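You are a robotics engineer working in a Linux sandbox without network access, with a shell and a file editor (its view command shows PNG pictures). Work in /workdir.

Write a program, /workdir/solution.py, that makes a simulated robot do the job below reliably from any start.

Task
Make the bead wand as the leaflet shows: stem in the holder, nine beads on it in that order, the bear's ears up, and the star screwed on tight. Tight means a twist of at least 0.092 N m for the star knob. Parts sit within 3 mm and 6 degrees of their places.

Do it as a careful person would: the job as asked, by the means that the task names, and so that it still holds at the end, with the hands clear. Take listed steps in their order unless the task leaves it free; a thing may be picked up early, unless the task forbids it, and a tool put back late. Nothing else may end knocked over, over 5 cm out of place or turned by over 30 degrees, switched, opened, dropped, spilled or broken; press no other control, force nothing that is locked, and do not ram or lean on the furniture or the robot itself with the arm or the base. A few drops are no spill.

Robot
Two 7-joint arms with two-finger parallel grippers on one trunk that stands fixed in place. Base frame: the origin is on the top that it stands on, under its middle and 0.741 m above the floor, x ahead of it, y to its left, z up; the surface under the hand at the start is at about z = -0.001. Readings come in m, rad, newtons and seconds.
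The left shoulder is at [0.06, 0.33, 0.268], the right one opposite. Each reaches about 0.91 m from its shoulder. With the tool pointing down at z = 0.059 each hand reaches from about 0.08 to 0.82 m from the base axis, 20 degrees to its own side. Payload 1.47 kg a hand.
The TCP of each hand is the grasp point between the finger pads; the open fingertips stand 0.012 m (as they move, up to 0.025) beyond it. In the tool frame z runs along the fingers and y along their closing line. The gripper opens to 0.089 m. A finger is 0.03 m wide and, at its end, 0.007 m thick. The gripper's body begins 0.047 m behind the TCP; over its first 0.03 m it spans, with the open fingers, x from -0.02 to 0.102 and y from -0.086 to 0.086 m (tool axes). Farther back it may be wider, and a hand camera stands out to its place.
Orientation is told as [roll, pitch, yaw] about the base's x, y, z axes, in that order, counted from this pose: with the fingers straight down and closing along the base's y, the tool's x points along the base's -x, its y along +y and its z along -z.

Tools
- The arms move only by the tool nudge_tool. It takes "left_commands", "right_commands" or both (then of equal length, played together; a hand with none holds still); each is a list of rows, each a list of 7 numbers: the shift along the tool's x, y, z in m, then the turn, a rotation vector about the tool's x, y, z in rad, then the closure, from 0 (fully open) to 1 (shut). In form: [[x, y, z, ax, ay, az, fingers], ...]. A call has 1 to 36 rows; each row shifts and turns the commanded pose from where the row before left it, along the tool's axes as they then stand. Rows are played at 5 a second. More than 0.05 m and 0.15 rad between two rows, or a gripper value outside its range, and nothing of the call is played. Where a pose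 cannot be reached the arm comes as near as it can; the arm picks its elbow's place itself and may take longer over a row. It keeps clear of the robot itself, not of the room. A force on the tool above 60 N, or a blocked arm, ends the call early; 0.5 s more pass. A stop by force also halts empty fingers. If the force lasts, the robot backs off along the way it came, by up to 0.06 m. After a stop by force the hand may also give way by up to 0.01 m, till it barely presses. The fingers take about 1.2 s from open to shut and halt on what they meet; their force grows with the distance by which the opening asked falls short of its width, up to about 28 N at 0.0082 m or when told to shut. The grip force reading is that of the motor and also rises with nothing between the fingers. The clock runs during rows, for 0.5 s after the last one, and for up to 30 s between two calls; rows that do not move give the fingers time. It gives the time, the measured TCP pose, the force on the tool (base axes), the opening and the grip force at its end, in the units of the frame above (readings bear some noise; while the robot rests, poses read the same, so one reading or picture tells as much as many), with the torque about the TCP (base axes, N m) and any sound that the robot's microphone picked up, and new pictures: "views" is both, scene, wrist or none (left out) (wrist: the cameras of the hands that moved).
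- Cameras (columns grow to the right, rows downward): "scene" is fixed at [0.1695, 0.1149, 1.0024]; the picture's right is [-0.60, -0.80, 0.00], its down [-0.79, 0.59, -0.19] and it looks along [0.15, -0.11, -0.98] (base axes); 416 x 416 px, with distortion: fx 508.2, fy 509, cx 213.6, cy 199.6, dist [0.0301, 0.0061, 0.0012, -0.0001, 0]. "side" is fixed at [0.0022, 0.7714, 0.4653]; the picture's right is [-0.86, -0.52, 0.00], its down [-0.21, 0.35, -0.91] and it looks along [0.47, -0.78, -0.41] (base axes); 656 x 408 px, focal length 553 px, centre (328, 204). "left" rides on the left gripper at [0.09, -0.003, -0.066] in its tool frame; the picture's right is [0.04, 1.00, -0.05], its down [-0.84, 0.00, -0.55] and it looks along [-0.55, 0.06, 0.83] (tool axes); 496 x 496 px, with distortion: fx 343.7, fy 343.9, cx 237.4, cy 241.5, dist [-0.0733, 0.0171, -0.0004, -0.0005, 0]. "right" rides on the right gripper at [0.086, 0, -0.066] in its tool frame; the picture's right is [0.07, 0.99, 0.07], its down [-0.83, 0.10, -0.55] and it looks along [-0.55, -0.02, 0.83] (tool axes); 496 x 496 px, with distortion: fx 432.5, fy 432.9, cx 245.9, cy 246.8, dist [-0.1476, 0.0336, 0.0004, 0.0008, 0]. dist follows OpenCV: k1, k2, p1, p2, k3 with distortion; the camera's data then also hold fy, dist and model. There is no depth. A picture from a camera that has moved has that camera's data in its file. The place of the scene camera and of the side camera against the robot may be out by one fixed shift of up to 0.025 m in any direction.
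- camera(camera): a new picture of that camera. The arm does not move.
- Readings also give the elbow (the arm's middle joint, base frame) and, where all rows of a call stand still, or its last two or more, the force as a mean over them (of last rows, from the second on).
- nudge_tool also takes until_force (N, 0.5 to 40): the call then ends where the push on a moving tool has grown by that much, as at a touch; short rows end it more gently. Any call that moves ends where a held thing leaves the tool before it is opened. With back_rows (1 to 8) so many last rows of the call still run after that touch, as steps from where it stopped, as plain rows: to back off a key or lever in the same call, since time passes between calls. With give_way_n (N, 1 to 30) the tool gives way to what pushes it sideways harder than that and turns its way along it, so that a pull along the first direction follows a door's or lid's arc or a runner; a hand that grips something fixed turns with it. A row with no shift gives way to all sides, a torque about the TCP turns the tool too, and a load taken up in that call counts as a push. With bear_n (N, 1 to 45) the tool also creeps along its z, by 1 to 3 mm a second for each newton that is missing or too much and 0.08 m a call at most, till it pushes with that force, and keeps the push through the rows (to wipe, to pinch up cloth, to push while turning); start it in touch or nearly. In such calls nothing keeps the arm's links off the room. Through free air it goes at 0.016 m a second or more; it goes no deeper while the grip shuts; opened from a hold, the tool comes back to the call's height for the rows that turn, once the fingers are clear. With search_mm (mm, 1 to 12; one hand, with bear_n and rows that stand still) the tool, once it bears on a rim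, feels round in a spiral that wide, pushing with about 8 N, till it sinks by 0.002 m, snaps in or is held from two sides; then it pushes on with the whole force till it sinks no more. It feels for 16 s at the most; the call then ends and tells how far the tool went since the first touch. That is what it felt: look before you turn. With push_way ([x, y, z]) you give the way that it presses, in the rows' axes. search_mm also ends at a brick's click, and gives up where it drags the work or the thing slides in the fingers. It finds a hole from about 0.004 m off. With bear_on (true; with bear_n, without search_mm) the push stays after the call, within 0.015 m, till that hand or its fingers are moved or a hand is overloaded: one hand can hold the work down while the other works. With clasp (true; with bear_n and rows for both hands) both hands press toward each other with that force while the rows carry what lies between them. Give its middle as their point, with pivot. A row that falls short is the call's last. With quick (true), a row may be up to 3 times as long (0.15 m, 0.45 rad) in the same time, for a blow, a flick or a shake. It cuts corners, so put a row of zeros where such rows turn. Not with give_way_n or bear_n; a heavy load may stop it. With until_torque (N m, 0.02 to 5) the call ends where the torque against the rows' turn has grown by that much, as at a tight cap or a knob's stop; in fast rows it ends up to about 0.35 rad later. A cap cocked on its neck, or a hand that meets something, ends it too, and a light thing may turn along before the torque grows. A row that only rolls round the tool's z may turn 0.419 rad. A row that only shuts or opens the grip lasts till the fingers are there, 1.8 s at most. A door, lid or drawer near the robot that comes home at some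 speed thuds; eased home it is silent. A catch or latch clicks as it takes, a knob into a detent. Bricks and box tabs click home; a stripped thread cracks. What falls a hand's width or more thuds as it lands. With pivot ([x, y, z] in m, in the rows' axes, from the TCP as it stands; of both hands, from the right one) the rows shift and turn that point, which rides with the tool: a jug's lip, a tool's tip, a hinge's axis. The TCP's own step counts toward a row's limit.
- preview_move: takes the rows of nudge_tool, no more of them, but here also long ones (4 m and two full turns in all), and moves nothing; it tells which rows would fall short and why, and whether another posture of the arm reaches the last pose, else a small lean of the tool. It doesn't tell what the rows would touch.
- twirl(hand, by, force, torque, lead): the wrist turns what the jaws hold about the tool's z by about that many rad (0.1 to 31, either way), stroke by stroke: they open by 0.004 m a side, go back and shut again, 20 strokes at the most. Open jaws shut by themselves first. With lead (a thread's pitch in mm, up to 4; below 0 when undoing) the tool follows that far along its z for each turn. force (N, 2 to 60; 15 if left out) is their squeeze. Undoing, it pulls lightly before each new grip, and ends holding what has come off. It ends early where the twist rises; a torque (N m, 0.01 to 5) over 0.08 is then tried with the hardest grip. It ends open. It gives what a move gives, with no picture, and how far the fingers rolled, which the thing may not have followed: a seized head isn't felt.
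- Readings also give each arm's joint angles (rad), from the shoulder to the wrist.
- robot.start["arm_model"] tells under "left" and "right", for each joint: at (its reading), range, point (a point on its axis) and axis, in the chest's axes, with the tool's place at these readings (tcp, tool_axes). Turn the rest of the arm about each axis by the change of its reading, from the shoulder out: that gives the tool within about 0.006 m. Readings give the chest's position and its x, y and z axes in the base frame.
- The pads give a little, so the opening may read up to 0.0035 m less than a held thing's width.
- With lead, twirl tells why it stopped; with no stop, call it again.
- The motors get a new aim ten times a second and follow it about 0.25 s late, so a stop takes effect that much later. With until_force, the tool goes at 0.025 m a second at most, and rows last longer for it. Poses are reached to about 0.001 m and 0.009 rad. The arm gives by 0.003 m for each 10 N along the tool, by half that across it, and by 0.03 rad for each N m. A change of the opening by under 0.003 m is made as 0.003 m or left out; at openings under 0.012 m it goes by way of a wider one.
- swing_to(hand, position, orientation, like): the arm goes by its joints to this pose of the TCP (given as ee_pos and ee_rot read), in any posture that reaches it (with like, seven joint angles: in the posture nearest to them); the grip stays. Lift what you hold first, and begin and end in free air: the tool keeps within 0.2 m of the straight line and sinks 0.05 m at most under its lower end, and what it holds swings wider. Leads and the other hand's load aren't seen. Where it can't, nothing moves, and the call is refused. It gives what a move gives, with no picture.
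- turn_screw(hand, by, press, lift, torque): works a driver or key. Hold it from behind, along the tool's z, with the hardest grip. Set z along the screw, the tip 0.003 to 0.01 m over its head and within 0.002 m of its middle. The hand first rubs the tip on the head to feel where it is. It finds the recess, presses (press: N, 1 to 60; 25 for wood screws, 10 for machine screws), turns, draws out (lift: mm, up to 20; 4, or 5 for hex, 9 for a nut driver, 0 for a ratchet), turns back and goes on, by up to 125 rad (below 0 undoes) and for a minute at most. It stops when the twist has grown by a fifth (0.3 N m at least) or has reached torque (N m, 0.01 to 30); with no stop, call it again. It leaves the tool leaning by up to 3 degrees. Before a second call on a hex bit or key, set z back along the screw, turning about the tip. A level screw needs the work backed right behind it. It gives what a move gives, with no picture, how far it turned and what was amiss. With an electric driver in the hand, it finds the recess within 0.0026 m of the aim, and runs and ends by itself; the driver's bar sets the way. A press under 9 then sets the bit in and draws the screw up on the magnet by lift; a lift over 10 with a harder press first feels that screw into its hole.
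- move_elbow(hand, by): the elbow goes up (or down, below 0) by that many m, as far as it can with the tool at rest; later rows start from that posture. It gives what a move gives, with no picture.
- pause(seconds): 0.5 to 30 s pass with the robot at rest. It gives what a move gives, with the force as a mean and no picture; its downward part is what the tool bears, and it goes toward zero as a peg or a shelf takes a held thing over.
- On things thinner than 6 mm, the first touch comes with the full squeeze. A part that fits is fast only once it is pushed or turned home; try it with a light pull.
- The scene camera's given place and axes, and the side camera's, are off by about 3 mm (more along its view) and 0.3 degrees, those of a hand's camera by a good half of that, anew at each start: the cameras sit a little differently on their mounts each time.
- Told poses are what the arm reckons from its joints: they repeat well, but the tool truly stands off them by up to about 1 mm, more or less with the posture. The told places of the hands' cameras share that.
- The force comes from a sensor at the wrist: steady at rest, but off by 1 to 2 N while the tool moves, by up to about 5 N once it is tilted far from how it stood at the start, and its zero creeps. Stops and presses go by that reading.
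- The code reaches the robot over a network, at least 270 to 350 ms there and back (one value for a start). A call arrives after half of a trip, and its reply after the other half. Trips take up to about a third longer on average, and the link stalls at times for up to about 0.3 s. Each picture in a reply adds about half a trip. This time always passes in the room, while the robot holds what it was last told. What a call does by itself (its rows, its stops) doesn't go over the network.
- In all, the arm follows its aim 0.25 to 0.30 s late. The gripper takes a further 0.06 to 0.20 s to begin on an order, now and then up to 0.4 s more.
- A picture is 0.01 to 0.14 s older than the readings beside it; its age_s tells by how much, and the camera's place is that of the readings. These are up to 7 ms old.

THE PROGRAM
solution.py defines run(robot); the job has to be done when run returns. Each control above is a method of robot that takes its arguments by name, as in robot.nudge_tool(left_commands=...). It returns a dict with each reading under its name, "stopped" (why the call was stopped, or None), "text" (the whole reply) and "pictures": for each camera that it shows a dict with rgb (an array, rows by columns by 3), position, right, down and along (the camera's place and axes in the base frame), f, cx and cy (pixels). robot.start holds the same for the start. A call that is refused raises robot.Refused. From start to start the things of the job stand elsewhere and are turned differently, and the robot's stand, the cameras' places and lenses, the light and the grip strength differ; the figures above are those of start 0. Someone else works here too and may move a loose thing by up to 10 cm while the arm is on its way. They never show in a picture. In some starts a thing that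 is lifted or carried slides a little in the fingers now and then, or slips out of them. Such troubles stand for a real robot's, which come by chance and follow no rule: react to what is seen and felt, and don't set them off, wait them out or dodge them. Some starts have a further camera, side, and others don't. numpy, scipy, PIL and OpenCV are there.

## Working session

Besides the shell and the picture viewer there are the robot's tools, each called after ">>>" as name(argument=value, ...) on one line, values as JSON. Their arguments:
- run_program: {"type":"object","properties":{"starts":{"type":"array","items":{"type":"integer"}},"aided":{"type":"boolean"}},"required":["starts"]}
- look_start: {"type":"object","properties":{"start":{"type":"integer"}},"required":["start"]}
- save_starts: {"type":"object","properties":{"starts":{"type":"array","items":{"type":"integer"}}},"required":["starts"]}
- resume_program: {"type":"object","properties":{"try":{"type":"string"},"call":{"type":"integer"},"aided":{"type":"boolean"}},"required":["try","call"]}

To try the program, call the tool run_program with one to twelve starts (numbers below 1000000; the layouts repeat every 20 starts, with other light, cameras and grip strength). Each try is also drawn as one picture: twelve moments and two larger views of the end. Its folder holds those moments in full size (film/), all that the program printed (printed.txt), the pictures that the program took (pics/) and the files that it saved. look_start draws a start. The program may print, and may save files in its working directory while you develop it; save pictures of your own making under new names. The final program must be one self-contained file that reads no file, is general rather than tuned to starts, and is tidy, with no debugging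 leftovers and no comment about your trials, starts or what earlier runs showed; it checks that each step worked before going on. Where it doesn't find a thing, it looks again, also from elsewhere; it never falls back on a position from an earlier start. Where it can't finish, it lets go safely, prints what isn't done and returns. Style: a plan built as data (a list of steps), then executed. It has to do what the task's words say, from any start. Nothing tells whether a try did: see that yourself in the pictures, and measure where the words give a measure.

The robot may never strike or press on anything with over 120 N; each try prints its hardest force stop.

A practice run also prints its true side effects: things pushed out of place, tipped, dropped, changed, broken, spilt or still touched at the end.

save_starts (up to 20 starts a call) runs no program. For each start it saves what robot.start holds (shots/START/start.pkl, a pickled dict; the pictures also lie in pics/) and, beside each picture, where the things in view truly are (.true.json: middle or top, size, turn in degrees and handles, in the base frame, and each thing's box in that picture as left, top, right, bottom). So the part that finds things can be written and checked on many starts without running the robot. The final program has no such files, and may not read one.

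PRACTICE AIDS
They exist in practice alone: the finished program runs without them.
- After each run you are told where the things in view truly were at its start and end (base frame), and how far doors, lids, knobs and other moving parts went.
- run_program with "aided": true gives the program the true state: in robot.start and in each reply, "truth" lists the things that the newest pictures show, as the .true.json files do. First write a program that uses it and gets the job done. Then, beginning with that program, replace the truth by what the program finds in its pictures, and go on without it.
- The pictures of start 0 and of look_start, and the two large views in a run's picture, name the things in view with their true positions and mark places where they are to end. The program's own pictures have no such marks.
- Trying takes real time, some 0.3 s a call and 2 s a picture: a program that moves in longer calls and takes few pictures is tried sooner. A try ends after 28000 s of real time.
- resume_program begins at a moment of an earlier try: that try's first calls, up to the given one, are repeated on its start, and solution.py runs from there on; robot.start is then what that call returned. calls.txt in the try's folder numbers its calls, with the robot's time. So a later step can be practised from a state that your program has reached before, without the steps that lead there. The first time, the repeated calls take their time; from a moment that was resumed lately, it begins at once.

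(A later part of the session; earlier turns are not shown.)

View /workdir/out/s.png

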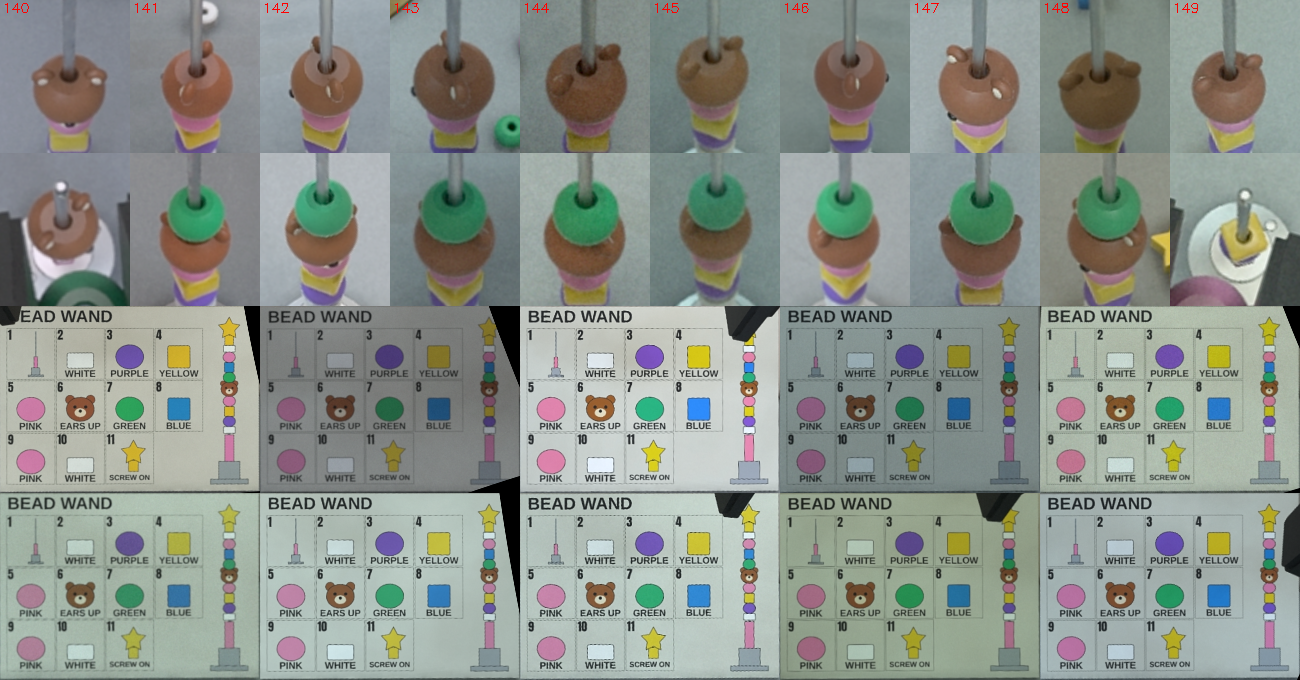

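View /workdir/runs/037_start145/film.png

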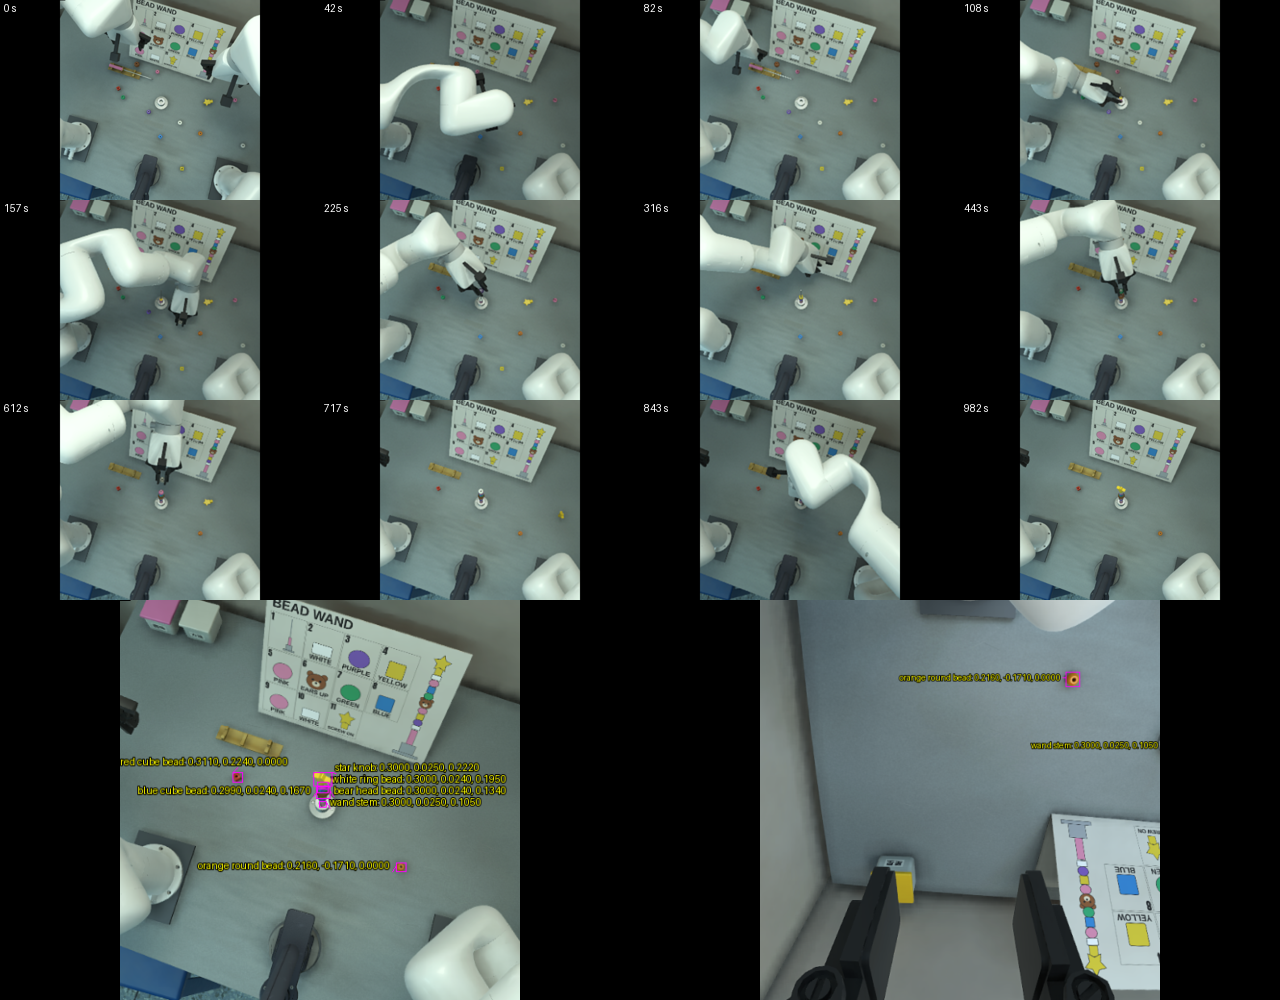

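>>> run_program(starts=[150,151,152,153,154,155,156,157,158,159])

```text
start 150: the program ran to its end; ended at 836 s after 427 calls; force stops 0; side effects: none; picture: runs/038_start150/film.png
truly, at the start (base frame, m): wand stem middle [0.435, 0.193, 0.017], turned 148.0 degrees; white ring bead middle [0.35, -0.092, 0.004], turned -1.0 degrees; purple round bead middle [0.366, -0.165, 0.007], turned 6.0 degrees; yellow cube bead middle [0.28, 0.228, 0.007], turned 170.0 degrees; pink round bead middle [0.273, -0.263, 0.007], turned 119.0 degrees; bear head bead middle [0.466, 0.143, 0.009], turned -46.0 degrees; green round bead middle [0.237, -0.072, 0.007], turned -93.0 degrees; blue cube bead middle [0.439, 0.011, 0.007], turned -62.0 degrees; pink round bead middle [0.337, 0.169, 0.007], turned -65.0 degrees; white ring bead middle [0.337, -0.318, 0.004], turned 139.0 degrees; star knob middle [0.403, -0.014, 0.005], turned 24.0 degrees; red cube bead middle [0.344, 0.219, 0.007], turned -74.0 degrees; wand leaflet middle [0.603, 0.013, 0.124], turned -94.0 degrees; orange round bead middle [0.262, -0.171, 0.007], turned -62.0 degrees; yellow lidded tub middle [0.617, -0.455, 0.03], turned -56.0 degrees
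truly, at the end (base frame, m): wand stem middle [0.34, 0.029, 0.12], turned 87.0 degrees; white ring bead middle [0.339, 0.029, 0.086], turned 1.0 degrees; purple round bead middle [0.34, 0.029, 0.1], turned -28.0 degrees; yellow cube bead middle [0.339, 0.029, 0.116], turned 70.0 degrees; pink round bead middle [0.339, 0.03, 0.204], turned -152.0 degrees; bear head bead middle [0.34, 0.029, 0.152], turned -92.0 degrees; green round bead middle [0.339, 0.029, 0.171], turned -91.0 degrees; blue cube bead middle [0.34, 0.029, 0.187], turned -93.0 degrees; pink round bead middle [0.339, 0.029, 0.132], turned -89.0 degrees; white ring bead middle [0.339, 0.03, 0.217], turned -134.0 degrees; star knob middle [0.34, 0.029, 0.246], turned 58.0 degrees; red cube bead middle [0.344, 0.219, 0.007], turned -74.0 degrees; orange round bead middle [0.262, -0.171, 0.007], turned -62.0 degrees
The star is tightened with 0.147 N m.
The bead wand is finished.

start 151: the program ran to its end; ended at 991 s after 517 calls; force stops 0; side effects: none; picture: runs/038_start151/film.png
truly, at the start (base frame, m): wand stem middle [0.409, 0.266, 0.016], turned 4.0 degrees; white ring bead middle [0.114, -0.123, 0.004], turned 57.0 degrees; purple round bead middle [0.276, 0.037, 0.006], turned -105.0 degrees; yellow cube bead middle [0.366, -0.015, 0.006], turned 93.0 degrees; pink round bead middle [0.225, -0.258, 0.006], turned -133.0 degrees; bear head bead middle [0.247, 0.111, 0.009], turned -114.0 degrees; green round bead middle [0.378, 0.059, 0.006], turned 1.0 degrees; blue cube bead middle [0.385, 0.122, 0.006], turned 29.0 degrees; pink round bead middle [0.129, 0.16, 0.006], turned 173.0 degrees; white ring bead middle [0.257, -0.047, 0.004], turned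 95.0 degrees; star knob middle [0.423, -0.168, 0.005], turned -53.0 degrees; wand leaflet middle [0.592, 0.133, 0.13], turned -89.0 degrees; orange round bead middle [0.266, -0.101, 0.006], turned -44.0 degrees; red cube bead middle [0.316, 0.305, 0.006], turned -26.0 degrees; yellow lidded tub middle [0.656, -0.37, 0.026], turned -115.0 degrees; white lidded tub middle [0.628, 0.509, 0.026], turned -94.0 degrees
truly, at the end (base frame, m): wand stem middle [0.331, 0.093, 0.113], turned 92.0 degrees; white ring bead middle [0.331, 0.092, 0.205], turned 68.0 degrees; purple round bead middle [0.332, 0.092, 0.094], turned -93.0 degrees; yellow cube bead middle [0.331, 0.092, 0.109], turned 87.0 degrees; pink round bead middle [0.331, 0.092, 0.192], turned -170.0 degrees; bear head bead middle [0.331, 0.093, 0.143], turned -142.0 degrees; green round bead middle [0.332, 0.092, 0.161], turned -5.0 degrees; blue cube bead middle [0.331, 0.092, 0.176], turned -47.0 degrees; pink round bead middle [0.331, 0.093, 0.125], turned 153.0 degrees; white ring bead middle [0.331, 0.092, 0.081], turned 93.0 degrees; star knob middle [0.331, 0.093, 0.232], turned -13.0 degrees; red cube bead middle [0.316, 0.305, 0.006], turned -26.0 degrees; orange round bead middle [0.266, -0.101, 0.006], turned -44.0 degrees
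thread bead 3: the yellow part is no longer where it was
thread bead 7: stopped in row 3 (left hand): the held thing left the tool; the commanded pose is now the measured one
start the star on its thread: the star part has shifted in the fingers
The star is tightened with 0.142 N m.
The bead wand is finished.

start 152: the program ran to its end; ended at 907 s after 451 calls; force stops 0; side effects: none; picture: runs/038_start152/film.png
truly, at the start (base frame, m): wand stem middle [0.367, 0.102, 0.014], turned 17.0 degrees; white ring bead middle [0.399, -0.481, 0.0], turned -127.0 degrees; purple round bead middle [0.198, -0.258, 0.003], turned -167.0 degrees; yellow cube bead middle [0.25, -0.151, 0.003], turned -138.0 degrees; pink round bead middle [0.243, -0.002, 0.003], turned -78.0 degrees; bear head bead middle [0.323, -0.184, 0.006], turned 78.0 degrees; green round bead middle [0.207, -0.14, 0.003], turned -97.0 degrees; blue cube bead middle [0.422, -0.145, 0.003], turned -131.0 degrees; pink round bead middle [0.223, 0.064, 0.003], turned 29.0 degrees; white ring bead middle [0.372, -0.19, 0.0], turned 64.0 degrees; star knob middle [0.268, 0.26, 0.002], turned -47.0 degrees; wand leaflet middle [0.543, 0.004, 0.132], turned -73.0 degrees; white lidded tub middle [0.536, 0.383, 0.026], turned -74.0 degrees; red cube bead middle [0.261, 0.112, 0.003], turned -14.0 degrees; orange round bead middle [0.306, -0.295, 0.003], turned -36.0 degrees; pink lidded tub middle [0.504, 0.477, 0.026], turned -99.0 degrees
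truly, at the end (base frame, m): wand stem middle [0.324, -0.081, 0.116], turned -77.0 degrees; white ring bead middle [0.324, -0.082, 0.214], turned -48.0 degrees; purple round bead middle [0.324, -0.082, 0.096], turned 172.0 degrees; yellow cube bead middle [0.324, -0.081, 0.113], turned -157.0 degrees; pink round bead middle [0.323, -0.082, 0.129], turned -57.0 degrees; bear head bead middle [0.324, -0.081, 0.148], turned 81.0 degrees; green round bead middle [0.324, -0.081, 0.167], turned -119.0 degrees; blue cube bead middle [0.324, -0.081, 0.184], turned -70.0 degrees; pink round bead middle [0.324, -0.082, 0.2], turned 4.0 degrees; white ring bead middle [0.323, -0.081, 0.082], turned 90.0 degrees; star knob middle [0.324, -0.081, 0.243], turned 76.0 degrees; orange round bead middle [0.306, -0.295, 0.003], turned -36.0 degrees
The star is tightened with 0.143 N m.
The bead wand is finished.

start 153: the program ran to its end; ended at 1015 s after 500 calls; force stops 0; side effects: none; picture: runs/038_start153/film.png
truly, at the start (base frame, m): wand stem middle [0.468, 0.169, 0.011], turned -12.0 degrees; white ring bead middle [0.362, -0.016, -0.002], turned 138.0 degrees; purple round bead middle [0.288, -0.012, 0.0], turned 60.0 degrees; yellow cube bead middle [0.299, 0.219, 0.0], turned 31.0 degrees; pink round bead middle [0.586, 0.29, 0.0], turned 99.0 degrees; bear head bead middle [0.149, -0.093, 0.003], turned 48.0 degrees; green round bead middle [0.298, -0.114, 0.0], turned 117.0 degrees; blue cube bead middle [0.208, 0.212, 0.0], turned 51.0 degrees; pink round bead middle [0.037, -0.172, 0.0], turned 53.0 degrees; white ring bead middle [0.491, 0.355, -0.002], turned 68.0 degrees; star knob middle [0.369, -0.287, -0.001], turned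 38.0 degrees; red cube bead middle [0.388, 0.215, 0.0], turned -98.0 degrees; wand leaflet middle [0.584, -0.013, 0.125], turned -98.0 degrees; orange round bead middle [0.217, -0.156, 0.0], turned -98.0 degrees; yellow lidded tub middle [0.533, -0.489, 0.022], turned -52.0 degrees
truly, at the end (base frame, m): wand stem middle [0.344, 0.024, 0.106], turned -105.0 degrees; white ring bead middle [0.343, 0.023, 0.075], turned 58.0 degrees; purple round bead middle [0.343, 0.023, 0.088], turned -8.0 degrees; yellow cube bead middle [0.344, 0.024, 0.103], turned 44.0 degrees; pink round bead middle [0.344, 0.024, 0.118], turned 29.0 degrees; bear head bead middle [0.344, 0.023, 0.137], turned 48.0 degrees; green round bead middle [0.344, 0.023, 0.155], turned 168.0 degrees; blue cube bead middle [0.344, 0.023, 0.17], turned -24.0 degrees; pink round bead middle [0.344, 0.023, 0.185], turned 73.0 degrees; white ring bead middle [0.344, 0.024, 0.198], turned 19.0 degrees; star knob middle [0.344, 0.024, 0.225], turned -154.0 degrees; red cube bead middle [0.388, 0.215, 0.0], turned -98.0 degrees; orange round bead middle [0.217, -0.156, 0.0], turned -98.0 degrees
thread bead 3: the yellow part is no longer where it was
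thread bead 9: the white part has shifted in the fingers
The star is tightened with 0.143 N m.
The bead wand is finished.

start 154: the program ran to its end; ended at 915 s after 441 calls; force stops 0; side effects: none; picture: runs/038_start154/film.png
truly, at the start (base frame, m): wand stem middle [0.323, 0.266, 0.019], turned 11.0 degrees; white ring bead middle [0.321, 0.065, 0.005], turned -45.0 degrees; purple round bead middle [0.153, 0.113, 0.008], turned -39.0 degrees; yellow cube bead middle [0.164, 0.042, 0.008], turned -91.0 degrees; pink round bead middle [0.363, 0.026, 0.008], turned 144.0 degrees; bear head bead middle [0.181, 0.205, 0.011], turned 37.0 degrees; green round bead middle [0.415, -0.091, 0.008], turned -56.0 degrees; blue cube bead middle [0.288, 0.211, 0.008], turned -164.0 degrees; pink round bead middle [0.201, -0.03, 0.008], turned -56.0 degrees; white ring bead middle [0.252, -0.243, 0.005], turned 54.0 degrees; star knob middle [0.325, -0.241, 0.007], turned 37.0 degrees; wand leaflet middle [0.527, 0.13, 0.134], turned -80.0 degrees; orange round bead middle [0.237, -0.124, 0.008], turned -37.0 degrees; red cube bead middle [0.228, 0.292, 0.008], turned -41.0 degrees; yellow lidded tub middle [0.651, -0.327, 0.031], turned -99.0 degrees; white lidded tub middle [0.506, 0.536, 0.031], turned -77.0 degrees
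truly, at the end (base frame, m): wand stem middle [0.267, 0.086, 0.123], turned 99.0 degrees; white ring bead middle [0.267, 0.086, 0.088], turned -80.0 degrees; purple round bead middle [0.267, 0.086, 0.102], turned -94.0 degrees; yellow cube bead middle [0.267, 0.086, 0.119], turned -68.0 degrees; pink round bead middle [0.267, 0.086, 0.136], turned 165.0 degrees; bear head bead middle [0.267, 0.086, 0.155], turned 30.0 degrees; green round bead middle [0.268, 0.085, 0.175], turned 52.0 degrees; blue cube bead middle [0.268, 0.086, 0.191], turned 160.0 degrees; pink round bead middle [0.267, 0.085, 0.208], turned -67.0 degrees; white ring bead middle [0.267, 0.085, 0.222], turned 8.0 degrees; star knob middle [0.267, 0.086, 0.251], turned 136.0 degrees; red cube bead middle [0.228, 0.292, 0.008], turned -41.0 degrees
The star is tightened with 0.143 N m.
The bead wand is finished.

start 155: the program ran to its end; ended at 908 s after 450 calls; force stops 0; side effects: none; picture: runs/038_start155/film.png
truly, at the start (base frame, m): wand stem middle [0.4, 0.153, 0.011], turned 15.0 degrees; white ring bead middle [0.473, -0.033, -0.002], turned -137.0 degrees; purple round bead middle [0.405, -0.129, 0.0], turned -149.0 degrees; yellow cube bead middle [0.517, -0.285, 0.0], turned 160.0 degrees; pink round bead middle [0.195, 0.216, 0.0], turned 68.0 degrees; bear head bead middle [0.14, 0.154, 0.003], turned 104.0 degrees; green round bead middle [0.277, 0.039, 0.0], turned 58.0 degrees; blue cube bead middle [0.325, 0.114, 0.0], turned -58.0 degrees; pink round bead middle [0.319, 0.059, 0.0], turned -2.0 degrees; white ring bead middle [0.403, -0.239, -0.002], turned 51.0 degrees; star knob middle [0.43, -0.297, -0.001], turned 172.0 degrees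; orange round bead middle [0.337, -0.25, 0.0], turned -40.0 degrees; wand leaflet middle [0.592, 0.068, 0.122], turned -75.0 degrees; red cube bead middle [0.312, 0.163, 0.0], turned -129.0 degrees
truly, at the end (base frame, m): wand stem middle [0.356, -0.031, 0.114], turned -78.0 degrees; white ring bead middle [0.355, -0.031, 0.08], turned 180.0 degrees; purple round bead middle [0.356, -0.031, 0.094], turned -154.0 degrees; yellow cube bead middle [0.356, -0.031, 0.11], turned -137.0 degrees; pink round bead middle [0.356, -0.031, 0.199], turned 65.0 degrees; bear head bead middle [0.355, -0.031, 0.146], turned 80.0 degrees; green round bead middle [0.356, -0.031, 0.166], turned 58.0 degrees; blue cube bead middle [0.356, -0.031, 0.182], turned -93.0 degrees; pink round bead middle [0.356, -0.031, 0.127], turned -10.0 degrees; white ring bead middle [0.356, -0.031, 0.212], turned 65.0 degrees; star knob middle [0.356, -0.031, 0.241], turned 126.0 degrees; orange round bead middle [0.337, -0.25, 0.0], turned -40.0 degrees; red cube bead middle [0.312, 0.163, 0.0], turned -129.0 degrees
thread bead 2: the purple part is no longer where it was
The star is tightened with 0.150 N m.
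The bead wand is finished.

start 156: the program ran to its end; ended at 1002 s after 496 calls; force stops 0; side effects: none; picture: runs/038_start156/film.png
truly, at the start (base frame, m): wand stem middle [0.415, 0.049, 0.016], turned -5.0 degrees; white ring bead middle [0.388, -0.179, 0.004], turned 73.0 degrees; purple round bead middle [0.163, -0.18, 0.006], turned -81.0 degrees; yellow cube bead middle [0.251, 0.247, 0.006], turned -32.0 degrees; pink round bead middle [0.277, 0.191, 0.006], turned 52.0 degrees; bear head bead middle [0.231, -0.185, 0.009], turned -44.0 degrees; green round bead middle [0.186, -0.251, 0.006], turned -34.0 degrees; blue cube bead middle [0.398, 0.204, 0.006], turned 140.0 degrees; pink round bead middle [0.29, -0.197, 0.006], turned 32.0 degrees; white ring bead middle [0.274, -0.01, 0.004], turned 2.0 degrees; star knob middle [0.36, -0.221, 0.005], turned -170.0 degrees; red cube bead middle [0.32, 0.101, 0.006], turned -90.0 degrees; wand leaflet middle [0.573, -0.113, 0.125], turned -99.0 degrees; orange round bead middle [0.212, -0.313, 0.006], turned -89.0 degrees; yellow lidded tub middle [0.556, -0.599, 0.029], turned -70.0 degrees; white lidded tub middle [0.672, 0.254, 0.029], turned -78.0 degrees
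truly, at the end (base frame, m): wand stem middle [0.437, -0.43, 0.008], turned 122.0 degrees; white ring bead middle [0.464, -0.414, 0.007], turned -59.0 degrees; purple round bead middle [0.452, -0.42, 0.007], turned 120.0 degrees; yellow cube bead middle [0.439, -0.428, 0.007], turned -70.0 degrees; pink round bead middle [0.366, -0.473, 0.011], turned -57.0 degrees; bear head bead middle [0.408, -0.447, 0.01], turned -64.0 degrees; green round bead middle [0.393, -0.457, 0.009], turned -61.0 degrees; blue cube bead middle [0.379, -0.465, 0.01], turned 123.0 degrees; pink round bead middle [0.426, -0.437, 0.008], turned -62.0 degrees; white ring bead middle [0.355, -0.48, 0.011], turned -74.0 degrees; star knob middle [0.332, -0.494, 0.013], turned -59.0 degrees; orange round bead middle [0.212, -0.313, 0.006], turned -89.0 degrees
thread bead 7: the blue part has slipped out of the fingers
start the star on its thread: the star part has shifted in the fingers
start the star on its thread: the star part is no longer where it was
start the star on its thread: the star part is no longer where it was
start the star on its thread: the star part is no longer where it was
start the star on its thread: the star part is no longer where it was
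start the star on its thread: the star part is no longer where it was
start the star on its thread: the star part is no longer where it was
Not done: start the star on its thread; screw the star tight; take the hands away

start 157: the program ran to its end; ended at 862 s after 426 calls; force stops 0; side effects: none; picture: runs/038_start157/film.png
truly, at the start (base frame, m): wand stem middle [0.377, 0.053, 0.014], turned -10.0 degrees; white ring bead middle [0.343, 0.184, 0.0], turned -159.0 degrees; purple round bead middle [0.148, -0.132, 0.003], turned 9.0 degrees; yellow cube bead middle [0.241, 0.04, 0.003], turned 168.0 degrees; pink round bead middle [0.286, 0.225, 0.003], turned -174.0 degrees; bear head bead middle [0.254, -0.006, 0.006], turned 97.0 degrees; green round bead middle [0.268, -0.323, 0.003], turned -175.0 degrees; blue cube bead middle [0.307, 0.016, 0.003], turned -13.0 degrees; pink round bead middle [0.181, -0.079, 0.003], turned -160.0 degrees; white ring bead middle [0.322, -0.207, 0.0], turned 121.0 degrees; star knob middle [0.209, -0.442, 0.001], turned 16.0 degrees; wand leaflet middle [0.525, -0.045, 0.124], turned -102.0 degrees; red cube bead middle [0.288, 0.099, 0.003], turned -117.0 degrees; yellow lidded tub middle [0.451, -0.614, 0.024], turned -112.0 degrees; white lidded tub middle [0.659, 0.23, 0.024], turned -101.0 degrees; pink lidded tub middle [0.669, 0.323, 0.024], turned -96.0 degrees
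truly, at the end (base frame, m): wand stem middle [0.257, -0.093, 0.115], turned -103.0 degrees; white ring bead middle [0.257, -0.093, 0.213], turned 107.0 degrees; purple round bead middle [0.257, -0.093, 0.096], turned -14.0 degrees; yellow cube bead middle [0.258, -0.093, 0.112], turned 156.0 degrees; pink round bead middle [0.257, -0.093, 0.199], turned 47.0 degrees; bear head bead middle [0.257, -0.092, 0.147], turned 71.0 degrees; green round bead middle [0.257, -0.093, 0.167], turned 135.0 degrees; blue cube bead middle [0.257, -0.094, 0.183], turned -47.0 degrees; pink round bead middle [0.258, -0.093, 0.128], turned -168.0 degrees; white ring bead middle [0.257, -0.093, 0.082], turned 84.0 degrees; star knob middle [0.257, -0.093, 0.242], turned 21.0 degrees; orange round bead middle [0.135, -0.284, 0.003], turned -130.0 degrees
The star is tightened with 0.149 N m.
The bead wand is finished.

start 158: the program ran to its end; ended at 1007 s after 481 calls; force stops 0; side effects: none; picture: runs/038_start158/film.png
truly, at the start (base frame, m): wand stem middle [0.371, 0.039, 0.01], turned -9.0 degrees; white ring bead middle [0.28, -0.229, -0.003], turned 161.0 degrees; purple round bead middle [0.146, -0.102, -0.001], turned 75.0 degrees; yellow cube bead middle [0.161, -0.388, -0.001], turned -34.0 degrees; pink round bead middle [0.171, -0.189, -0.001], turned -125.0 degrees; bear head bead middle [0.085, -0.159, 0.002], turned 7.0 degrees; green round bead middle [0.312, 0.03, -0.001], turned 24.0 degrees; blue cube bead middle [0.209, 0.237, -0.001], turned -51.0 degrees; pink round bead middle [0.374, 0.222, -0.001], turned 79.0 degrees; white ring bead middle [0.316, -0.147, -0.003], turned -167.0 degrees; star knob middle [0.315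, -0.094, -0.002], turned -152.0 degrees; wand leaflet middle [0.512, -0.096, 0.13], turned -98.0 degrees; red cube bead middle [0.287, 0.077, -0.001], turned -75.0 degrees; white lidded tub middle [0.639, 0.233, 0.022], turned -100.0 degrees; pink lidded tub middle [0.659, 0.329, 0.022], turned -114.0 degrees; orange round bead middle [0.142, -0.307, -0.001], turned -149.0 degrees
truly, at the end (base frame, m): wand stem middle [0.258, -0.111, 0.115], turned -100.0 degrees; white ring bead middle [0.257, -0.111, 0.215], turned 122.0 degrees; purple round bead middle [0.258, -0.111, 0.094], turned 81.0 degrees; yellow cube bead middle [0.258, -0.111, 0.111], turned -46.0 degrees; pink round bead middle [0.257, -0.111, 0.128], turned -107.0 degrees; bear head bead middle [0.258, -0.111, 0.148], turned 10.0 degrees; green round bead middle [0.257, -0.111, 0.167], turned -8.0 degrees; blue cube bead middle [0.257, -0.111, 0.184], turned -2.0 degrees; pink round bead middle [0.257, -0.111, 0.201], turned -11.0 degrees; white ring bead middle [0.258, -0.111, 0.08], turned -108.0 degrees; star knob middle [0.258, -0.111, 0.244], turned -94.0 degrees; orange round bead middle [0.142, -0.307, -0.001], turned -149.0 degrees
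thread bead 9: the white part has slipped out of the fingers
The star is tightened with 0.140 N m.
The bead wand is finished.

start 159: the program ran to its end; ended at 901 s after 444 calls; force stops 0; side effects: none; picture: runs/038_start159/film.png
truly, at the start (base frame, m): wand stem middle [0.443, 0.199, 0.018], turned -1.0 degrees; white ring bead middle [0.219, -0.175, 0.005], turned -118.0 degrees; purple round bead middle [0.386, 0.0, 0.007], turned 169.0 degrees; yellow cube bead middle [0.346, -0.201, 0.007], turned 158.0 degrees; pink round bead middle [0.429, -0.129, 0.007], turned -39.0 degrees; bear head bead middle [0.228, 0.087, 0.01], turned 82.0 degrees; green round bead middle [0.302, 0.304, 0.007], turned -163.0 degrees; blue cube bead middle [0.363, 0.068, 0.007], turned 157.0 degrees; pink round bead middle [0.274, -0.084, 0.007], turned -172.0 degrees; white ring bead middle [0.307, 0.028, 0.005], turned 111.0 degrees; star knob middle [0.363, -0.072, 0.006], turned 59.0 degrees; red cube bead middle [0.342, 0.23, 0.007], turned -52.0 degrees; orange round bead middle [0.283, -0.159, 0.007], turned -53.0 degrees; wand leaflet middle [0.619, 0.026, 0.123], turned -91.0 degrees; white lidded tub middle [0.687, 0.431, 0.028], turned -87.0 degrees; pink lidded tub middle [0.677, 0.529, 0.028], turned -106.0 degrees
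truly, at the end (base frame, m): wand stem middle [0.355, 0.03, 0.116], turned 90.0 degrees; white ring bead middle [0.355, 0.03, 0.21], turned -120.0 degrees; purple round bead middle [0.355, 0.03, 0.097], turned 100.0 degrees; yellow cube bead middle [0.355, 0.03, 0.112], turned -135.0 degrees; pink round bead middle [0.355, 0.03, 0.196], turned 5.0 degrees; bear head bead middle [0.355, 0.03, 0.147], turned 124.0 degrees; green round bead middle [0.355, 0.03, 0.165], turned 134.0 degrees; blue cube bead middle [0.355, 0.031, 0.181], turned 156.0 degrees; pink round bead middle [0.355, 0.03, 0.128], turned -172.0 degrees; white ring bead middle [0.356, 0.031, 0.084], turned 97.0 degrees; star knob middle [0.355, 0.03, 0.237], turned -79.0 degrees; red cube bead middle [0.342, 0.23, 0.007], turned -52.0 degrees; orange round bead middle [0.283, -0.159, 0.007], turned -53.0 degrees
thread bead 6: the green part is no longer where it was
The star is tightened with 0.147 N m.
The bead wand is finished.
```

```bash
cd /workdir && cat src/70_job.py
```

```text
# ------------------------------------------------------------------------------------------------
# The work
# ------------------------------------------------------------------------------------------------

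BEAD_LEAN = 0.8          # the camera looks down the bead's hole, and the rod has most room
LEANS = (1.1, 1.0, 0.9, 0.8, 0.7, 0.6, 0.5, 0.35, 0.2, 0.0, -0.2, -0.44, -0.58)
ELBOW_ROOM = 0.012       # by how much the fingers open wider than what they take
DETOUR = 20.0            # cost of a grasp after which the thing has to be put down again
STAR_GRIP = 0.009        # how far below the standing star's middle the fingers end
STAR_WIDTH = 1.9 * STAR_RADIUS
STAR_CROSSWISE = (0.31 * STAR_RADIUS, STAR_WIDTH)  # grips on the lying star: where along its axis, and how wide
STAR_LENGTHWISE = ((STAR_RADIUS - STAR_CENTRE) / 2, STAR_RADIUS + STAR_CENTRE)
TIGHT_TWIST = 0.092      # N m
AIMED_TWIST = 0.14
BINDING_TWIST = 0.065
SOCKET_PLAY = 0.12       # how far the stem turns freely in its socket, either way from the middle
WAND = ("holder", "stack", "rod", "star")


def pinch(centre, axes, floor, width):
    """The pose with these axes in which the pads hold a point, with the fingers' lowest corner at `floor`."""
    rise, depth = axes[2, 0] + 1e-9, centre[2] - floor
    x = -np.sign(rise) * max(0.0, FINGER_HALF_WIDTH - (depth + 0.0015) / (2 * abs(rise)))
    corner_x, corner_z = -np.sign(rise) * (FINGER_HALF_WIDTH - FINGER_CORNER), fingertip(width) - FINGER_CORNER
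    z = corner_z - (FINGER_CORNER - depth - rise * (corner_x - x)) / axes[2, 2]
    return pose_with((x, 0, z), centre, axes)


def from_above(pose):
    return [pose.shifted(UP * height) for height in (0.05, 0.025, 0.0)]


def upright_lean(axis):
    """The lean of the tool at which a direction, given in the tool's axes, points up."""
    return np.arctan2(axis[0], -axis[2])


def lean_to_put_down(shape, lean, axis):
    """The lean at which a thing taken at `lean` is put down aside: the bear as upright as the table allows."""
    leans = [other for other in LEANS if other >= -0.2] if shape is BEAR and lean > 0.3 else [lean]
    return min(leans, key=lambda other: abs(wrap(other - upright_lean(axis))))


@dataclass
class Held:
    """A thing in a hand: its frame in the tool's axes, its width there, and the way it was taken by."""
    hand: str
    thing: Thing
    hold: Pose
    width: float
    way: Way


class Job:
    """The steps of the job. Each leaves the hands in free air, whether it works or not."""

    def __init__(self, robot):
        self.body = Body(robot)
        self.bench = Bench(self.body)
        self.room = self.body.room
        self.order = []
        self.held = None
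        self.table_felt = False

    def read_leaflet(self):
        self.order = self.bench.read_leaflet()

    def clear_hands(self):
        for hand in HANDS:
            self.body.park(hand)

    # Handling of any part

    def feel(self, hand, goal, force=3.0, step=0.0015):
        """Moves gently toward a pose, and tells how far above it the hand ended."""
        self.body.glide(hand, goal, step, until_force=force)
        return self.body.pose(hand).p[2] - goal.p[2]

    def close_on(self, way, thing, width, balls):
        """Shuts the fingers on a thing of about this width, whose bulk is given by balls in its own axes."""
        body, hand = self.body, way.hand
        body.grip(hand, 0)
        if abs(body.opening(hand) - width) > 0.004:
            body.grip(hand, way.opening)
            raise Trouble(f"the fingers didn't close on the {thing.kind} part")
        hold = body.pose(hand).inverse() @ thing.frame
        self.held = Held(hand, thing, Pose(hold.p * (1, 0, 1), hold.R), body.opening(hand), way)
        body.load[hand] = np.column_stack([hold.out(balls[:, :3]), balls[:, 3]])

    def check_grip(self):
        if self.body.opening(self.held.hand) < self.held.width - 0.004:
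            raise Trouble(f"the {self.held.thing.kind} part has slipped out of the fingers")

    def release(self):
        held, self.held = self.held, None
        self.body.load[held.hand] = np.zeros((0, 4))
        self.body.grip(held.hand, held.way.opening)

    def still_holds(self):
        """Whether a part is in the fingers; fingers that have lost theirs are opened."""
        if self.held:
            self.body.grip(self.held.hand, 0)
            if self.body.opening(self.held.hand) < 0.003:
                self.release()
        return self.held is not None

    def set_down(self, way):
        """Lowers the held thing from the way's first pose till it rests, and lets go of it."""
        free, near, down = way.poses
        try:
            self.body.move(way.hand, near)
            self.feel(way.hand, down.shifted(-UP * 0.003), 2.0, 0.0012)
            self.release()
            self.body.move(way.hand, near)
        finally:
            self.body.glide(way.hand, free)

    def let_go(self):
        """Puts what is still in the fingers back where it came from, or else on whatever is below."""
        held, body = self.held, self.body
        if not self.still_holds():
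            return
        with contextlib.suppress(Trouble):
            way = body.begin([Way(held.hand, held.way.poses, held.width)], "put it back", REST)
            if self.still_holds():
                self.set_down(way)
                if held.thing.kind != "stem":
                    self.bench.add(held.thing)
        if self.still_holds():
            here = body.aim[held.hand]
            self.feel(held.hand, here.shifted(UP * (self.room.table - here.p[2])), 2.0, 0.002)
            self.release()
            body.glide(held.hand, here)

    def pinches(self, thing):
        """The poses in which the pads would hold a bead or the star as it lies, each with its width between them."""
        shape, scale, floor = thing.shape, self.bench.scale, self.room.table + 0.0012
        centre, width, leans = thing.place, 2 * shape.half_width * scale, LEANS
        if abs(thing.axis[2]) > 0.95:
            yaws = bearing(thing.frame.R[:, 0]) + bearings({CUBE: 4, STAR: 2}.get(shape, 24))
            grips = [(yaw, centre, width) for yaw in yaws]
            if shape is STAR:
                floor, leans = centre[2] - STAR_GRIP * scale, [0.0]
        elif shape is STAR:
            grips = [(bearing(thing.axis) + yaw, thing.frame.out(UP * at * scale), span * scale)
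                     for yaw, (at, span) in zip(bearings(4), [STAR_CROSSWISE, STAR_LENGTHWISE] * 2)]
        else:
            points = thing.frame.out(np.vstack(shape.parts) * scale)
            grips = [(yaw, centre, np.ptp(points @ heading(yaw + np.pi / 2)))
                     for yaw in bearing(thing.axis) + bearings(12 if shape in (ROUND, BEAR) else 4)]
        for (yaw, centre, width), lean in itertools.product(grips, leans):
            yield pinch(centre, attitude(yaw, lean), floor, width), width

    def grasps(self, thing):
        """The ways to take a bead or the star; each notes the effort that it leaves to be made."""
        ways = []
        for grasp, width in self.pinches(thing):
            axis = thing.axis @ grasp.R
            later, lean = upright_lean(axis), upright_lean(grasp.R[2])
            if thing.shape is STAR:
                effort, direct = 0.0, -0.75 < later < 1.15
            else:
                later = wrap(later - BEAD_LEAN, 2 * np.pi if thing.shape is BEAR else np.pi)
                effort, direct = 8 * abs(later), -0.65 < later < 0.47
            if abs(axis[1]) > 0.15 or not direct:
                tilt = abs(wrap(lean_to_put_down(thing.shape, lean, axis) - upright_lean(axis))) + 2 * abs(axis[1])
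                effort = DETOUR + abs(lean - 0.3) + 5 * tilt * (thing.shape is BEAR)
            back = np.cross(grasp.R[:, 1], UP)
            approaches = [(0.02 * (lean > 0.4), 0.025), (0.06 * np.sin(lean), 0.025), (0.08 * np.sin(lean), 0.009)]
            for hand, (rank, (behind, above)) in itertools.product(HANDS, enumerate(approaches)):
                poses = [grasp.shifted(UP * 0.045 + back * behind), grasp.shifted(UP * above), grasp]
                ways.append(Way(hand, poses, width + ELBOW_ROOM, effort + 2 * rank, effort))
        return ways

    def take(self, thing):
        body, bench, kind = self.body, self.bench, thing.kind
        way = body.begin(self.grasps(thing), f"the {kind} part", [thing])
        seen = bench.confirm(bench.shoot(way.hand), thing)
        near, grasp = (seen.frame @ thing.frame.inverse() @ pose for pose in way.poses[1:])
        try:
            body.move(way.hand, near)
            if not self.table_felt:
                seen = self.feel_table(way.hand, grasp, seen)
            elif self.feel(way.hand, grasp, 3.0, 0.002) > 0.003:
                raise Trouble(f"the fingers met something beside the {kind} part")
            self.close_on(way, seen, way.opening - ELBOW_ROOM, np.array([[0, 0, 0, seen.shape.reach * bench.scale]]))
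            del self.room.small[thing]
        finally:
            body.glide(way.hand, near)
            body.glide(way.hand, way.poses[0])
        self.check_grip()
        return self.held

    def feel_table(self, hand, grasp, thing):
        """Lets the fingertips touch the table beside a thing, and corrects the height of both."""
        higher = self.feel(hand, grasp.shifted(-UP * 0.006), 2.5, 0.0012) - 0.006 + 0.0012
        if higher > 0.004:
            raise Trouble(f"the fingers met something beside the {thing.kind} part")
        self.table_felt = True
        self.room.table += higher
        return thing.at(thing.frame.shifted(UP * higher))

    def free_places(self, near):
        grid = itertools.product(np.arange(-0.24, 0.2, 0.02), np.arange(-0.4, 0.41, 0.02), [0])
        places = self.bench.frame.out(list(grid))
        places[:, 2] = self.room.table
        room = self.room
        small = np.min([thing.distance(places) for thing in room.things()], 0)
        tall = np.min([thing.distance(places) for thing in [*room.things(room.small), self.bench.whole_wand]], 0)
        merit = np.minimum(small, 0.08) + np.minimum(tall, 0.16) - 0.1 * norm(places - near)
        merit[(small < 0.04) | (places[:, 0] < 0.15)] = -np.inf
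        for _ in range(5):
            if np.isfinite(merit.max()):
                best = places[merit.argmax()]
                yield best
                merit[norm(places - best) < 0.07] = -np.inf

    def best_grasps(self, thing, effort=np.inf):
        """The costs of the ways to take a thing with less than this effort left, once the whole wand stands."""
        self.room.small["whole wand"] = self.bench.whole_wand
        ways = self.body.weigh([way for way in self.grasps(thing) if way.note < effort], [thing])
        del self.room.small["whole wand"]
        return [way.cost - way.note for way in ways]

    def turn_over(self, held):
        """Puts the held thing down at a free place: upright if the hand can turn it so, else as it lay."""
        shape, scale = held.thing.shape, self.bench.scale
        lean = lean_to_put_down(shape, upright_lean(held.way.poses[0].R[2]), held.hold.R[:, 2])
        if shape is STAR and held.way.note < DETOUR:
            lean = upright_lean(held.hold.R[:, 2])
        ways = []
        for (rank, place), yaw in itertools.product(enumerate(self.free_places(held.thing.place)), bearings(12)):
            axes = attitude(yaw, lean) @ held.hold.R
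            frame = Pose(place - UP * scale * (np.vstack(shape.parts) @ axes[2]).min(), axes)
            down = frame @ held.hold.inverse()
            ways.append(Way(held.hand, from_above(down), held.width, 0.5 * rank, held.thing.at(frame)))
        less = max(DETOUR, held.way.note - 2)
        way = self.body.begin(ways, "a free place", [], lambda way: len(self.best_grasps(way.note, less)) > 1)
        self.set_down(way)
        self.bench.add(way.note)

    def make_room(self):
        """Moves aside the parts that lie so near the holder that the wand would bar the way to them."""
        bench = self.bench
        for rough in bench.things:
            if rough.kind in (*self.order, "star") and norm(rough.place - bench.frame.p) < 0.11:
                thing = bench.find(rough.kind, rough.place)
                if min(self.best_grasps(thing), default=np.inf) > 15:
                    self.turn_over(self.take(thing))

    def take_ready(self, kind):
        """Takes a part so that it can go on the rod, putting it down in between where one grasp won't do."""
        for _ in range(4):
            held = self.take(self.bench.find(kind))
            if held.thing.upright if kind == "star" else held.way.note < DETOUR:
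                return held
            self.turn_over(held)
        raise Trouble(f"the {kind} part can't be turned upright")

    # The stem

    def take_stem(self):
        body, bench, scale = self.body, self.bench, self.bench.scale
        thing = bench.find_stem()
        at = thing.frame.out(UP * 0.043 * scale)
        at[2] = max(at[2] - 0.005, self.room.table + FINGER_CORNER + 0.001)
        corner = (FINGER_HALF_WIDTH - FINGER_CORNER, 0, fingertip(0.014) - FINGER_CORNER)
        ways = []
        for hand, lean in itertools.product(HANDS, (-0.44, -0.36, -0.28)):
            grasp = pose_with(corner, at, attitude(bearing(-thing.axis), lean))
            ways.append(Way(hand, from_above(grasp), 0.03, 10 * (lean + 0.44), grasp.inverse() @ thing.frame))
        way = body.begin(ways, "the stem", REST, lambda way: body.weigh(self.ways_to_holder(way.hand, way.note), WAND))
        seen, found = fit_stem([bench.shoot(way.hand)], thing.frame, thing.hue, scale)
        if found < 0.55 or norm(seen.p - thing.place) > 0.008:
            raise Trouble("the stem is no longer where it was")
        seen = seen.shifted(thing.axis * (thing.axis @ (thing.place - seen.p)))
        near, grasp = (seen @ thing.frame.inverse() @ pose for pose in way.poses[1:])
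        try:
            body.move(way.hand, near)
            if self.feel(way.hand, grasp, 3.0, 0.002) > 0.004:
                raise Trouble("the fingers met something beside the stem")
            self.close_on(way, thing.at(seen), 1.9 * HANDLE_RADIUS * scale,
                          chain(0 * UP, UP * STEM_LENGTH * scale, 0.006, 20))
            bench.stem = None
        finally:
            body.glide(way.hand, grasp.shifted(UP * 0.07))
        return self.held

    def measure_held_stem(self):
        held, scale = self.held, self.bench.scale
        self.check_grip()
        along = unit(held.hold.R[:, 2] * (1, 0, 1))
        by_flats = self.body.opening(held.hand) < 1.83 * HANDLE_RADIUS * scale
        axes = np.column_stack([EY, np.cross(along, EY), along])
        held.hold = Pose(held.hold.p, axes @ turn(UP * by_flats * np.pi / 6))
        hold, found = fit_held_stem(self.bench.shoot(held.hand), held.hold, held.thing.hue, scale)
        if found < 0.5:
            raise Trouble("the stem sits badly in the fingers")
        held.hold = hold

    def ways_to_holder(self, hand, hold):
        """One way for each of the six turns in which the stem fits the socket."""
        ways = []
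        for angle in bearings(6):
            mouth = self.bench.socket @ Pose(np.zeros(3), turn(UP * angle))
            pose = mouth @ hold.inverse()
            poses = [pose.shifted(UP * 0.03), pose.shifted(-UP * 0.014), pose.shifted(-0.06 * pose.R[:, 2])]
            ways.append(Way(hand, poses, 2 * HANDLE_RADIUS * self.bench.scale, note=mouth))
        return ways

    def seat_stem(self):
        body, held = self.body, self.take_stem()
        self.measure_held_stem()
        way = body.begin(self.ways_to_holder(held.hand, held.hold), "the holder", WAND)
        try:
            self.insert_stem(way.note)
        except Trouble:
            body.glide(held.hand, way.poses[0])
            raise
        self.release()
        try:
            body.move(held.hand, body.aim[held.hand].shifted(UP * 0.012))
            body.grip(held.hand, 0)
            self.feel(held.hand, body.aim[held.hand].shifted(-UP * 0.014), 8.0, 0.001)
        finally:
            body.grip(held.hand, 0.04)
            body.glide(held.hand, way.poses[-1])

    def insert_stem(self, mouth):
        body, held = self.body, self.held
        for twist in (0.0, 0.0, 0.1, -0.1):
            self.measure_held_stem()
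            pose = mouth.turned(UP * twist, mouth.p) @ held.hold.inverse()
            deep = pose.shifted(-UP * 0.014)
            body.move(held.hand, pose.shifted(UP * 0.01))
            if self.feel(held.hand, deep, 4.0) > 0.003 and self.feel(held.hand, deep, 7.0) > 0.003:
                self.check_grip()
                body.play(held.hand, [np.zeros(6)] * 2, bear_n=6, search_mm=4, push_way=(-pose.R[2]).tolist())
            off = body.pose(held.hand).p - deep.p
            if off[2] < 0.003 and norm(level(off)) < 0.007:
                return
            body.move(held.hand, body.aim[held.hand].shifted(UP * (0.04 - off[2])))
        raise Trouble("the stem doesn't go into the holder")

    # The beads

    def measure_held(self, picture):
        held = self.held
        self.check_grip()
        fit = fit_held_star if held.thing.shape is STAR else fit_held_bead
        hold = fit(picture, held.thing, held.hold, self.bench.scale)
        if hold is None:
            raise Trouble(f"the {held.thing.kind} part has shifted in the fingers")
        held.hold = hold

    def on_tip(self, tip, yaw):
        """The tool's pose when the held thing stands upright on the rod's tip."""
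        frame = Pose(tip + UP * self.held.thing.shape.foot * self.bench.scale, turn(UP * yaw))
        return frame @ self.held.hold.inverse()

    def bring_to_rod(self, depth, later_poses):
        """Puts the held thing's hole over the rod, at least this deep, and gives the pose where it entered."""
        body, bench, held = self.body, self.bench, self.held
        self.measure_held(bench.shoot(held.hand))
        ways = []
        for yaw in bearings(16):
            pose = self.on_tip(bench.tip, yaw)
            back = -unit(level(pose.R[:, 0]))
            poses = [pose.shifted(0.07 * back + 0.025 * UP), pose.shifted(0.03 * back + 0.015 * UP)]
            ways.append(Way(held.hand, poses + later_poses(pose), held.width, note=yaw))
        way = body.begin(ways, "the rod", WAND)
        for offset in [np.zeros(3)] * 2 + list(0.002 * heading(bearings(4))):
            pictures = []
            for pose in way.poses[:2]:
                body.move(held.hand, pose)
                pictures.append(bench.shoot(held.hand))
            self.measure_held(pictures[-1])
            entry = self.on_tip(bench.measure_tip(pictures) + offset, way.note)
            body.move(held.hand, entry.shifted(UP * 0.01))
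            if self.feel(held.hand, entry.shifted(-UP * (depth + 0.006)), 2.5) < 0.006:
                return entry
            body.move(held.hand, entry.shifted(UP * 0.02))
        raise Trouble(f"the {held.thing.kind} part doesn't go on the rod")

    def travel_on_rod(self):
        """How far the hand can lower the bead: to just above the stack, or till the tip nears the gripper."""
        held = self.held
        depths = np.arange(0, self.bench.tip[2] - self.bench.stack.top[2] - 0.003, 0.001)
        tip = held.hold.out(UP * (depths[:, None] - held.thing.shape.foot * self.bench.scale))
        balls = hand_balls(held.width)
        free = (norm(tip[:, None] - balls[:, :3]) - balls[:, 3]).min(1) > 0.006
        return depths[np.cumprod(free).astype(bool)].max(initial=0.0)

    def thread_bead(self, number):
        held = self.take_ready(self.order[number])
        if held.thing.shape is not BEAR and abs(wrap(upright_lean(held.hold.R[:, 2]) - BEAD_LEAN)) > np.pi / 2:
            held.hold = held.hold @ UPSIDE_DOWN
        entry = self.bring_to_rod(0.007, lambda pose: [pose.shifted(-UP * self.travel_on_rod())])
        try:
            self.feel(held.hand, entry.shifted(-UP * self.travel_on_rod()), 4.0, 0.004)
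            self.release()
        finally:
            self.body.glide(held.hand, entry.shifted(UP * 0.02))

    def bead_sits(self, number):
        return self.bench.bead_sits(self.order[number])

    def note_bead(self, number):
        self.bench.note_bead(self.order[number])

    # The star

    def stroke(self, pose):
        """The poses of a half turn of the star."""
        return [pose.turned(-UP * angle, self.bench.tip) for angle in np.linspace(0, np.pi, 5)]

    def roll(self, hand, angle, rows, **options):
        """Turns the tool about its own axis, clockwise from above; tells why it stopped early, if it did."""
        return self.body.play(hand, [np.r_[0, 0, 0, UP * angle / rows]] * rows, **options)

    def twist_after(self, hand, angle):
        self.roll(hand, angle, 1)
        return self.body.reading[hand + "_wrist_torque"][2]

    def start_star(self):
        """The star is stood on its hub first, so that the fingers can take it from above by its faces."""
        held = self.take_ready("star")
        self.bring_to_rod(0.002, self.stroke)
        self.roll(held.hand, np.pi, 20, bear_n=3, until_torque=BINDING_TWIST)
        self.release()
        self.body.glide(held.hand, self.body.aim[held.hand].shifted(UP * 0.05))

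    @contextlib.contextmanager
    def hand_at_star(self):
        """Brings open fingers round the star on the rod, and takes them away again afterwards."""
        body, star, ways = self.body, self.bench.star_on_rod(), []
        if star is None:
            raise Trouble("the star isn't to be seen on the rod")
        for hand, yaw in itertools.product(HANDS, bearing(star.frame.R[:, 0]) + bearings(2)):
            grasp = pinch(star.place, attitude(yaw), star.place[2] - STAR_GRIP * self.bench.scale, STAR_THICKNESS)
            ways.append(Way(hand, [grasp.shifted(UP * 0.055), *self.stroke(grasp)],
                            STAR_WIDTH * self.bench.scale + 0.014))
        way = body.begin(ways, "the star", WAND)
        try:
            body.move(way.hand, way.poses[1])
            yield way
        finally:
            body.grip(way.hand, way.opening)
            body.glide(way.hand, body.aim[way.hand].shifted(UP * 0.06))

    def grip_star(self, hand):
        self.body.grip(hand, 0)
        if abs(self.body.opening(hand) - STAR_THICKNESS * self.bench.scale) > 0.002:
            raise Trouble("the fingers didn't close on the star's faces")

    def run_star_down(self, way):
        """Turns the star, half a turn at a time, till it begins to bind."""
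        body, hand = self.body, way.hand
        for _ in range(22):
            self.grip_star(hand)
            if self.roll(hand, np.pi, 16, bear_n=2, until_torque=BINDING_TWIST):
                return
            body.grip(hand, way.opening)
            self.roll(hand, -np.pi, 8)
            body.aim[hand] = body.pose(hand)
            body.move(hand, way.poses[1])
        raise Trouble("the star turns without binding")

    def pull_star_tight(self, hand):
        """Turns the star on in small steps, stopping before the stem jumps in its socket; gives the twist reached."""
        idle = np.mean([self.twist_after(hand, 0) for _ in range(4)])
        self.grip_star(hand)
        twists, most = [0.0, 0.0], 0.0
        for _ in range(55):
            twists.append(self.twist_after(hand, 0.05) - idle)
            most = max(most, np.mean(twists[-3:]))
            if most >= AIMED_TWIST or (most > TIGHT_TWIST and twists[-1] < 0.7 * most):
                break
        self.centre_stem(hand, idle)
        return most

    def centre_stem(self, hand, idle):
        """Eases the wand back till the twist is gone, and on to the middle of its play in the socket."""
        for _ in range(7):
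            if self.twist_after(hand, -0.04) - idle < AIMED_TWIST / 4:
                self.roll(hand, -SOCKET_PLAY, 3)
                return

    def tighten_star(self):
        for _ in range(5):
            with self.hand_at_star() as way:
                self.run_star_down(way)
            with self.hand_at_star() as way:
                twist = self.pull_star_tight(way.hand)
            if twist > 1.2 * TIGHT_TWIST:
                return print(f"The star is tightened with {twist:.3f} N m.")
        raise Trouble(f"the star takes a twist of only {twist:.3f} N m")
```

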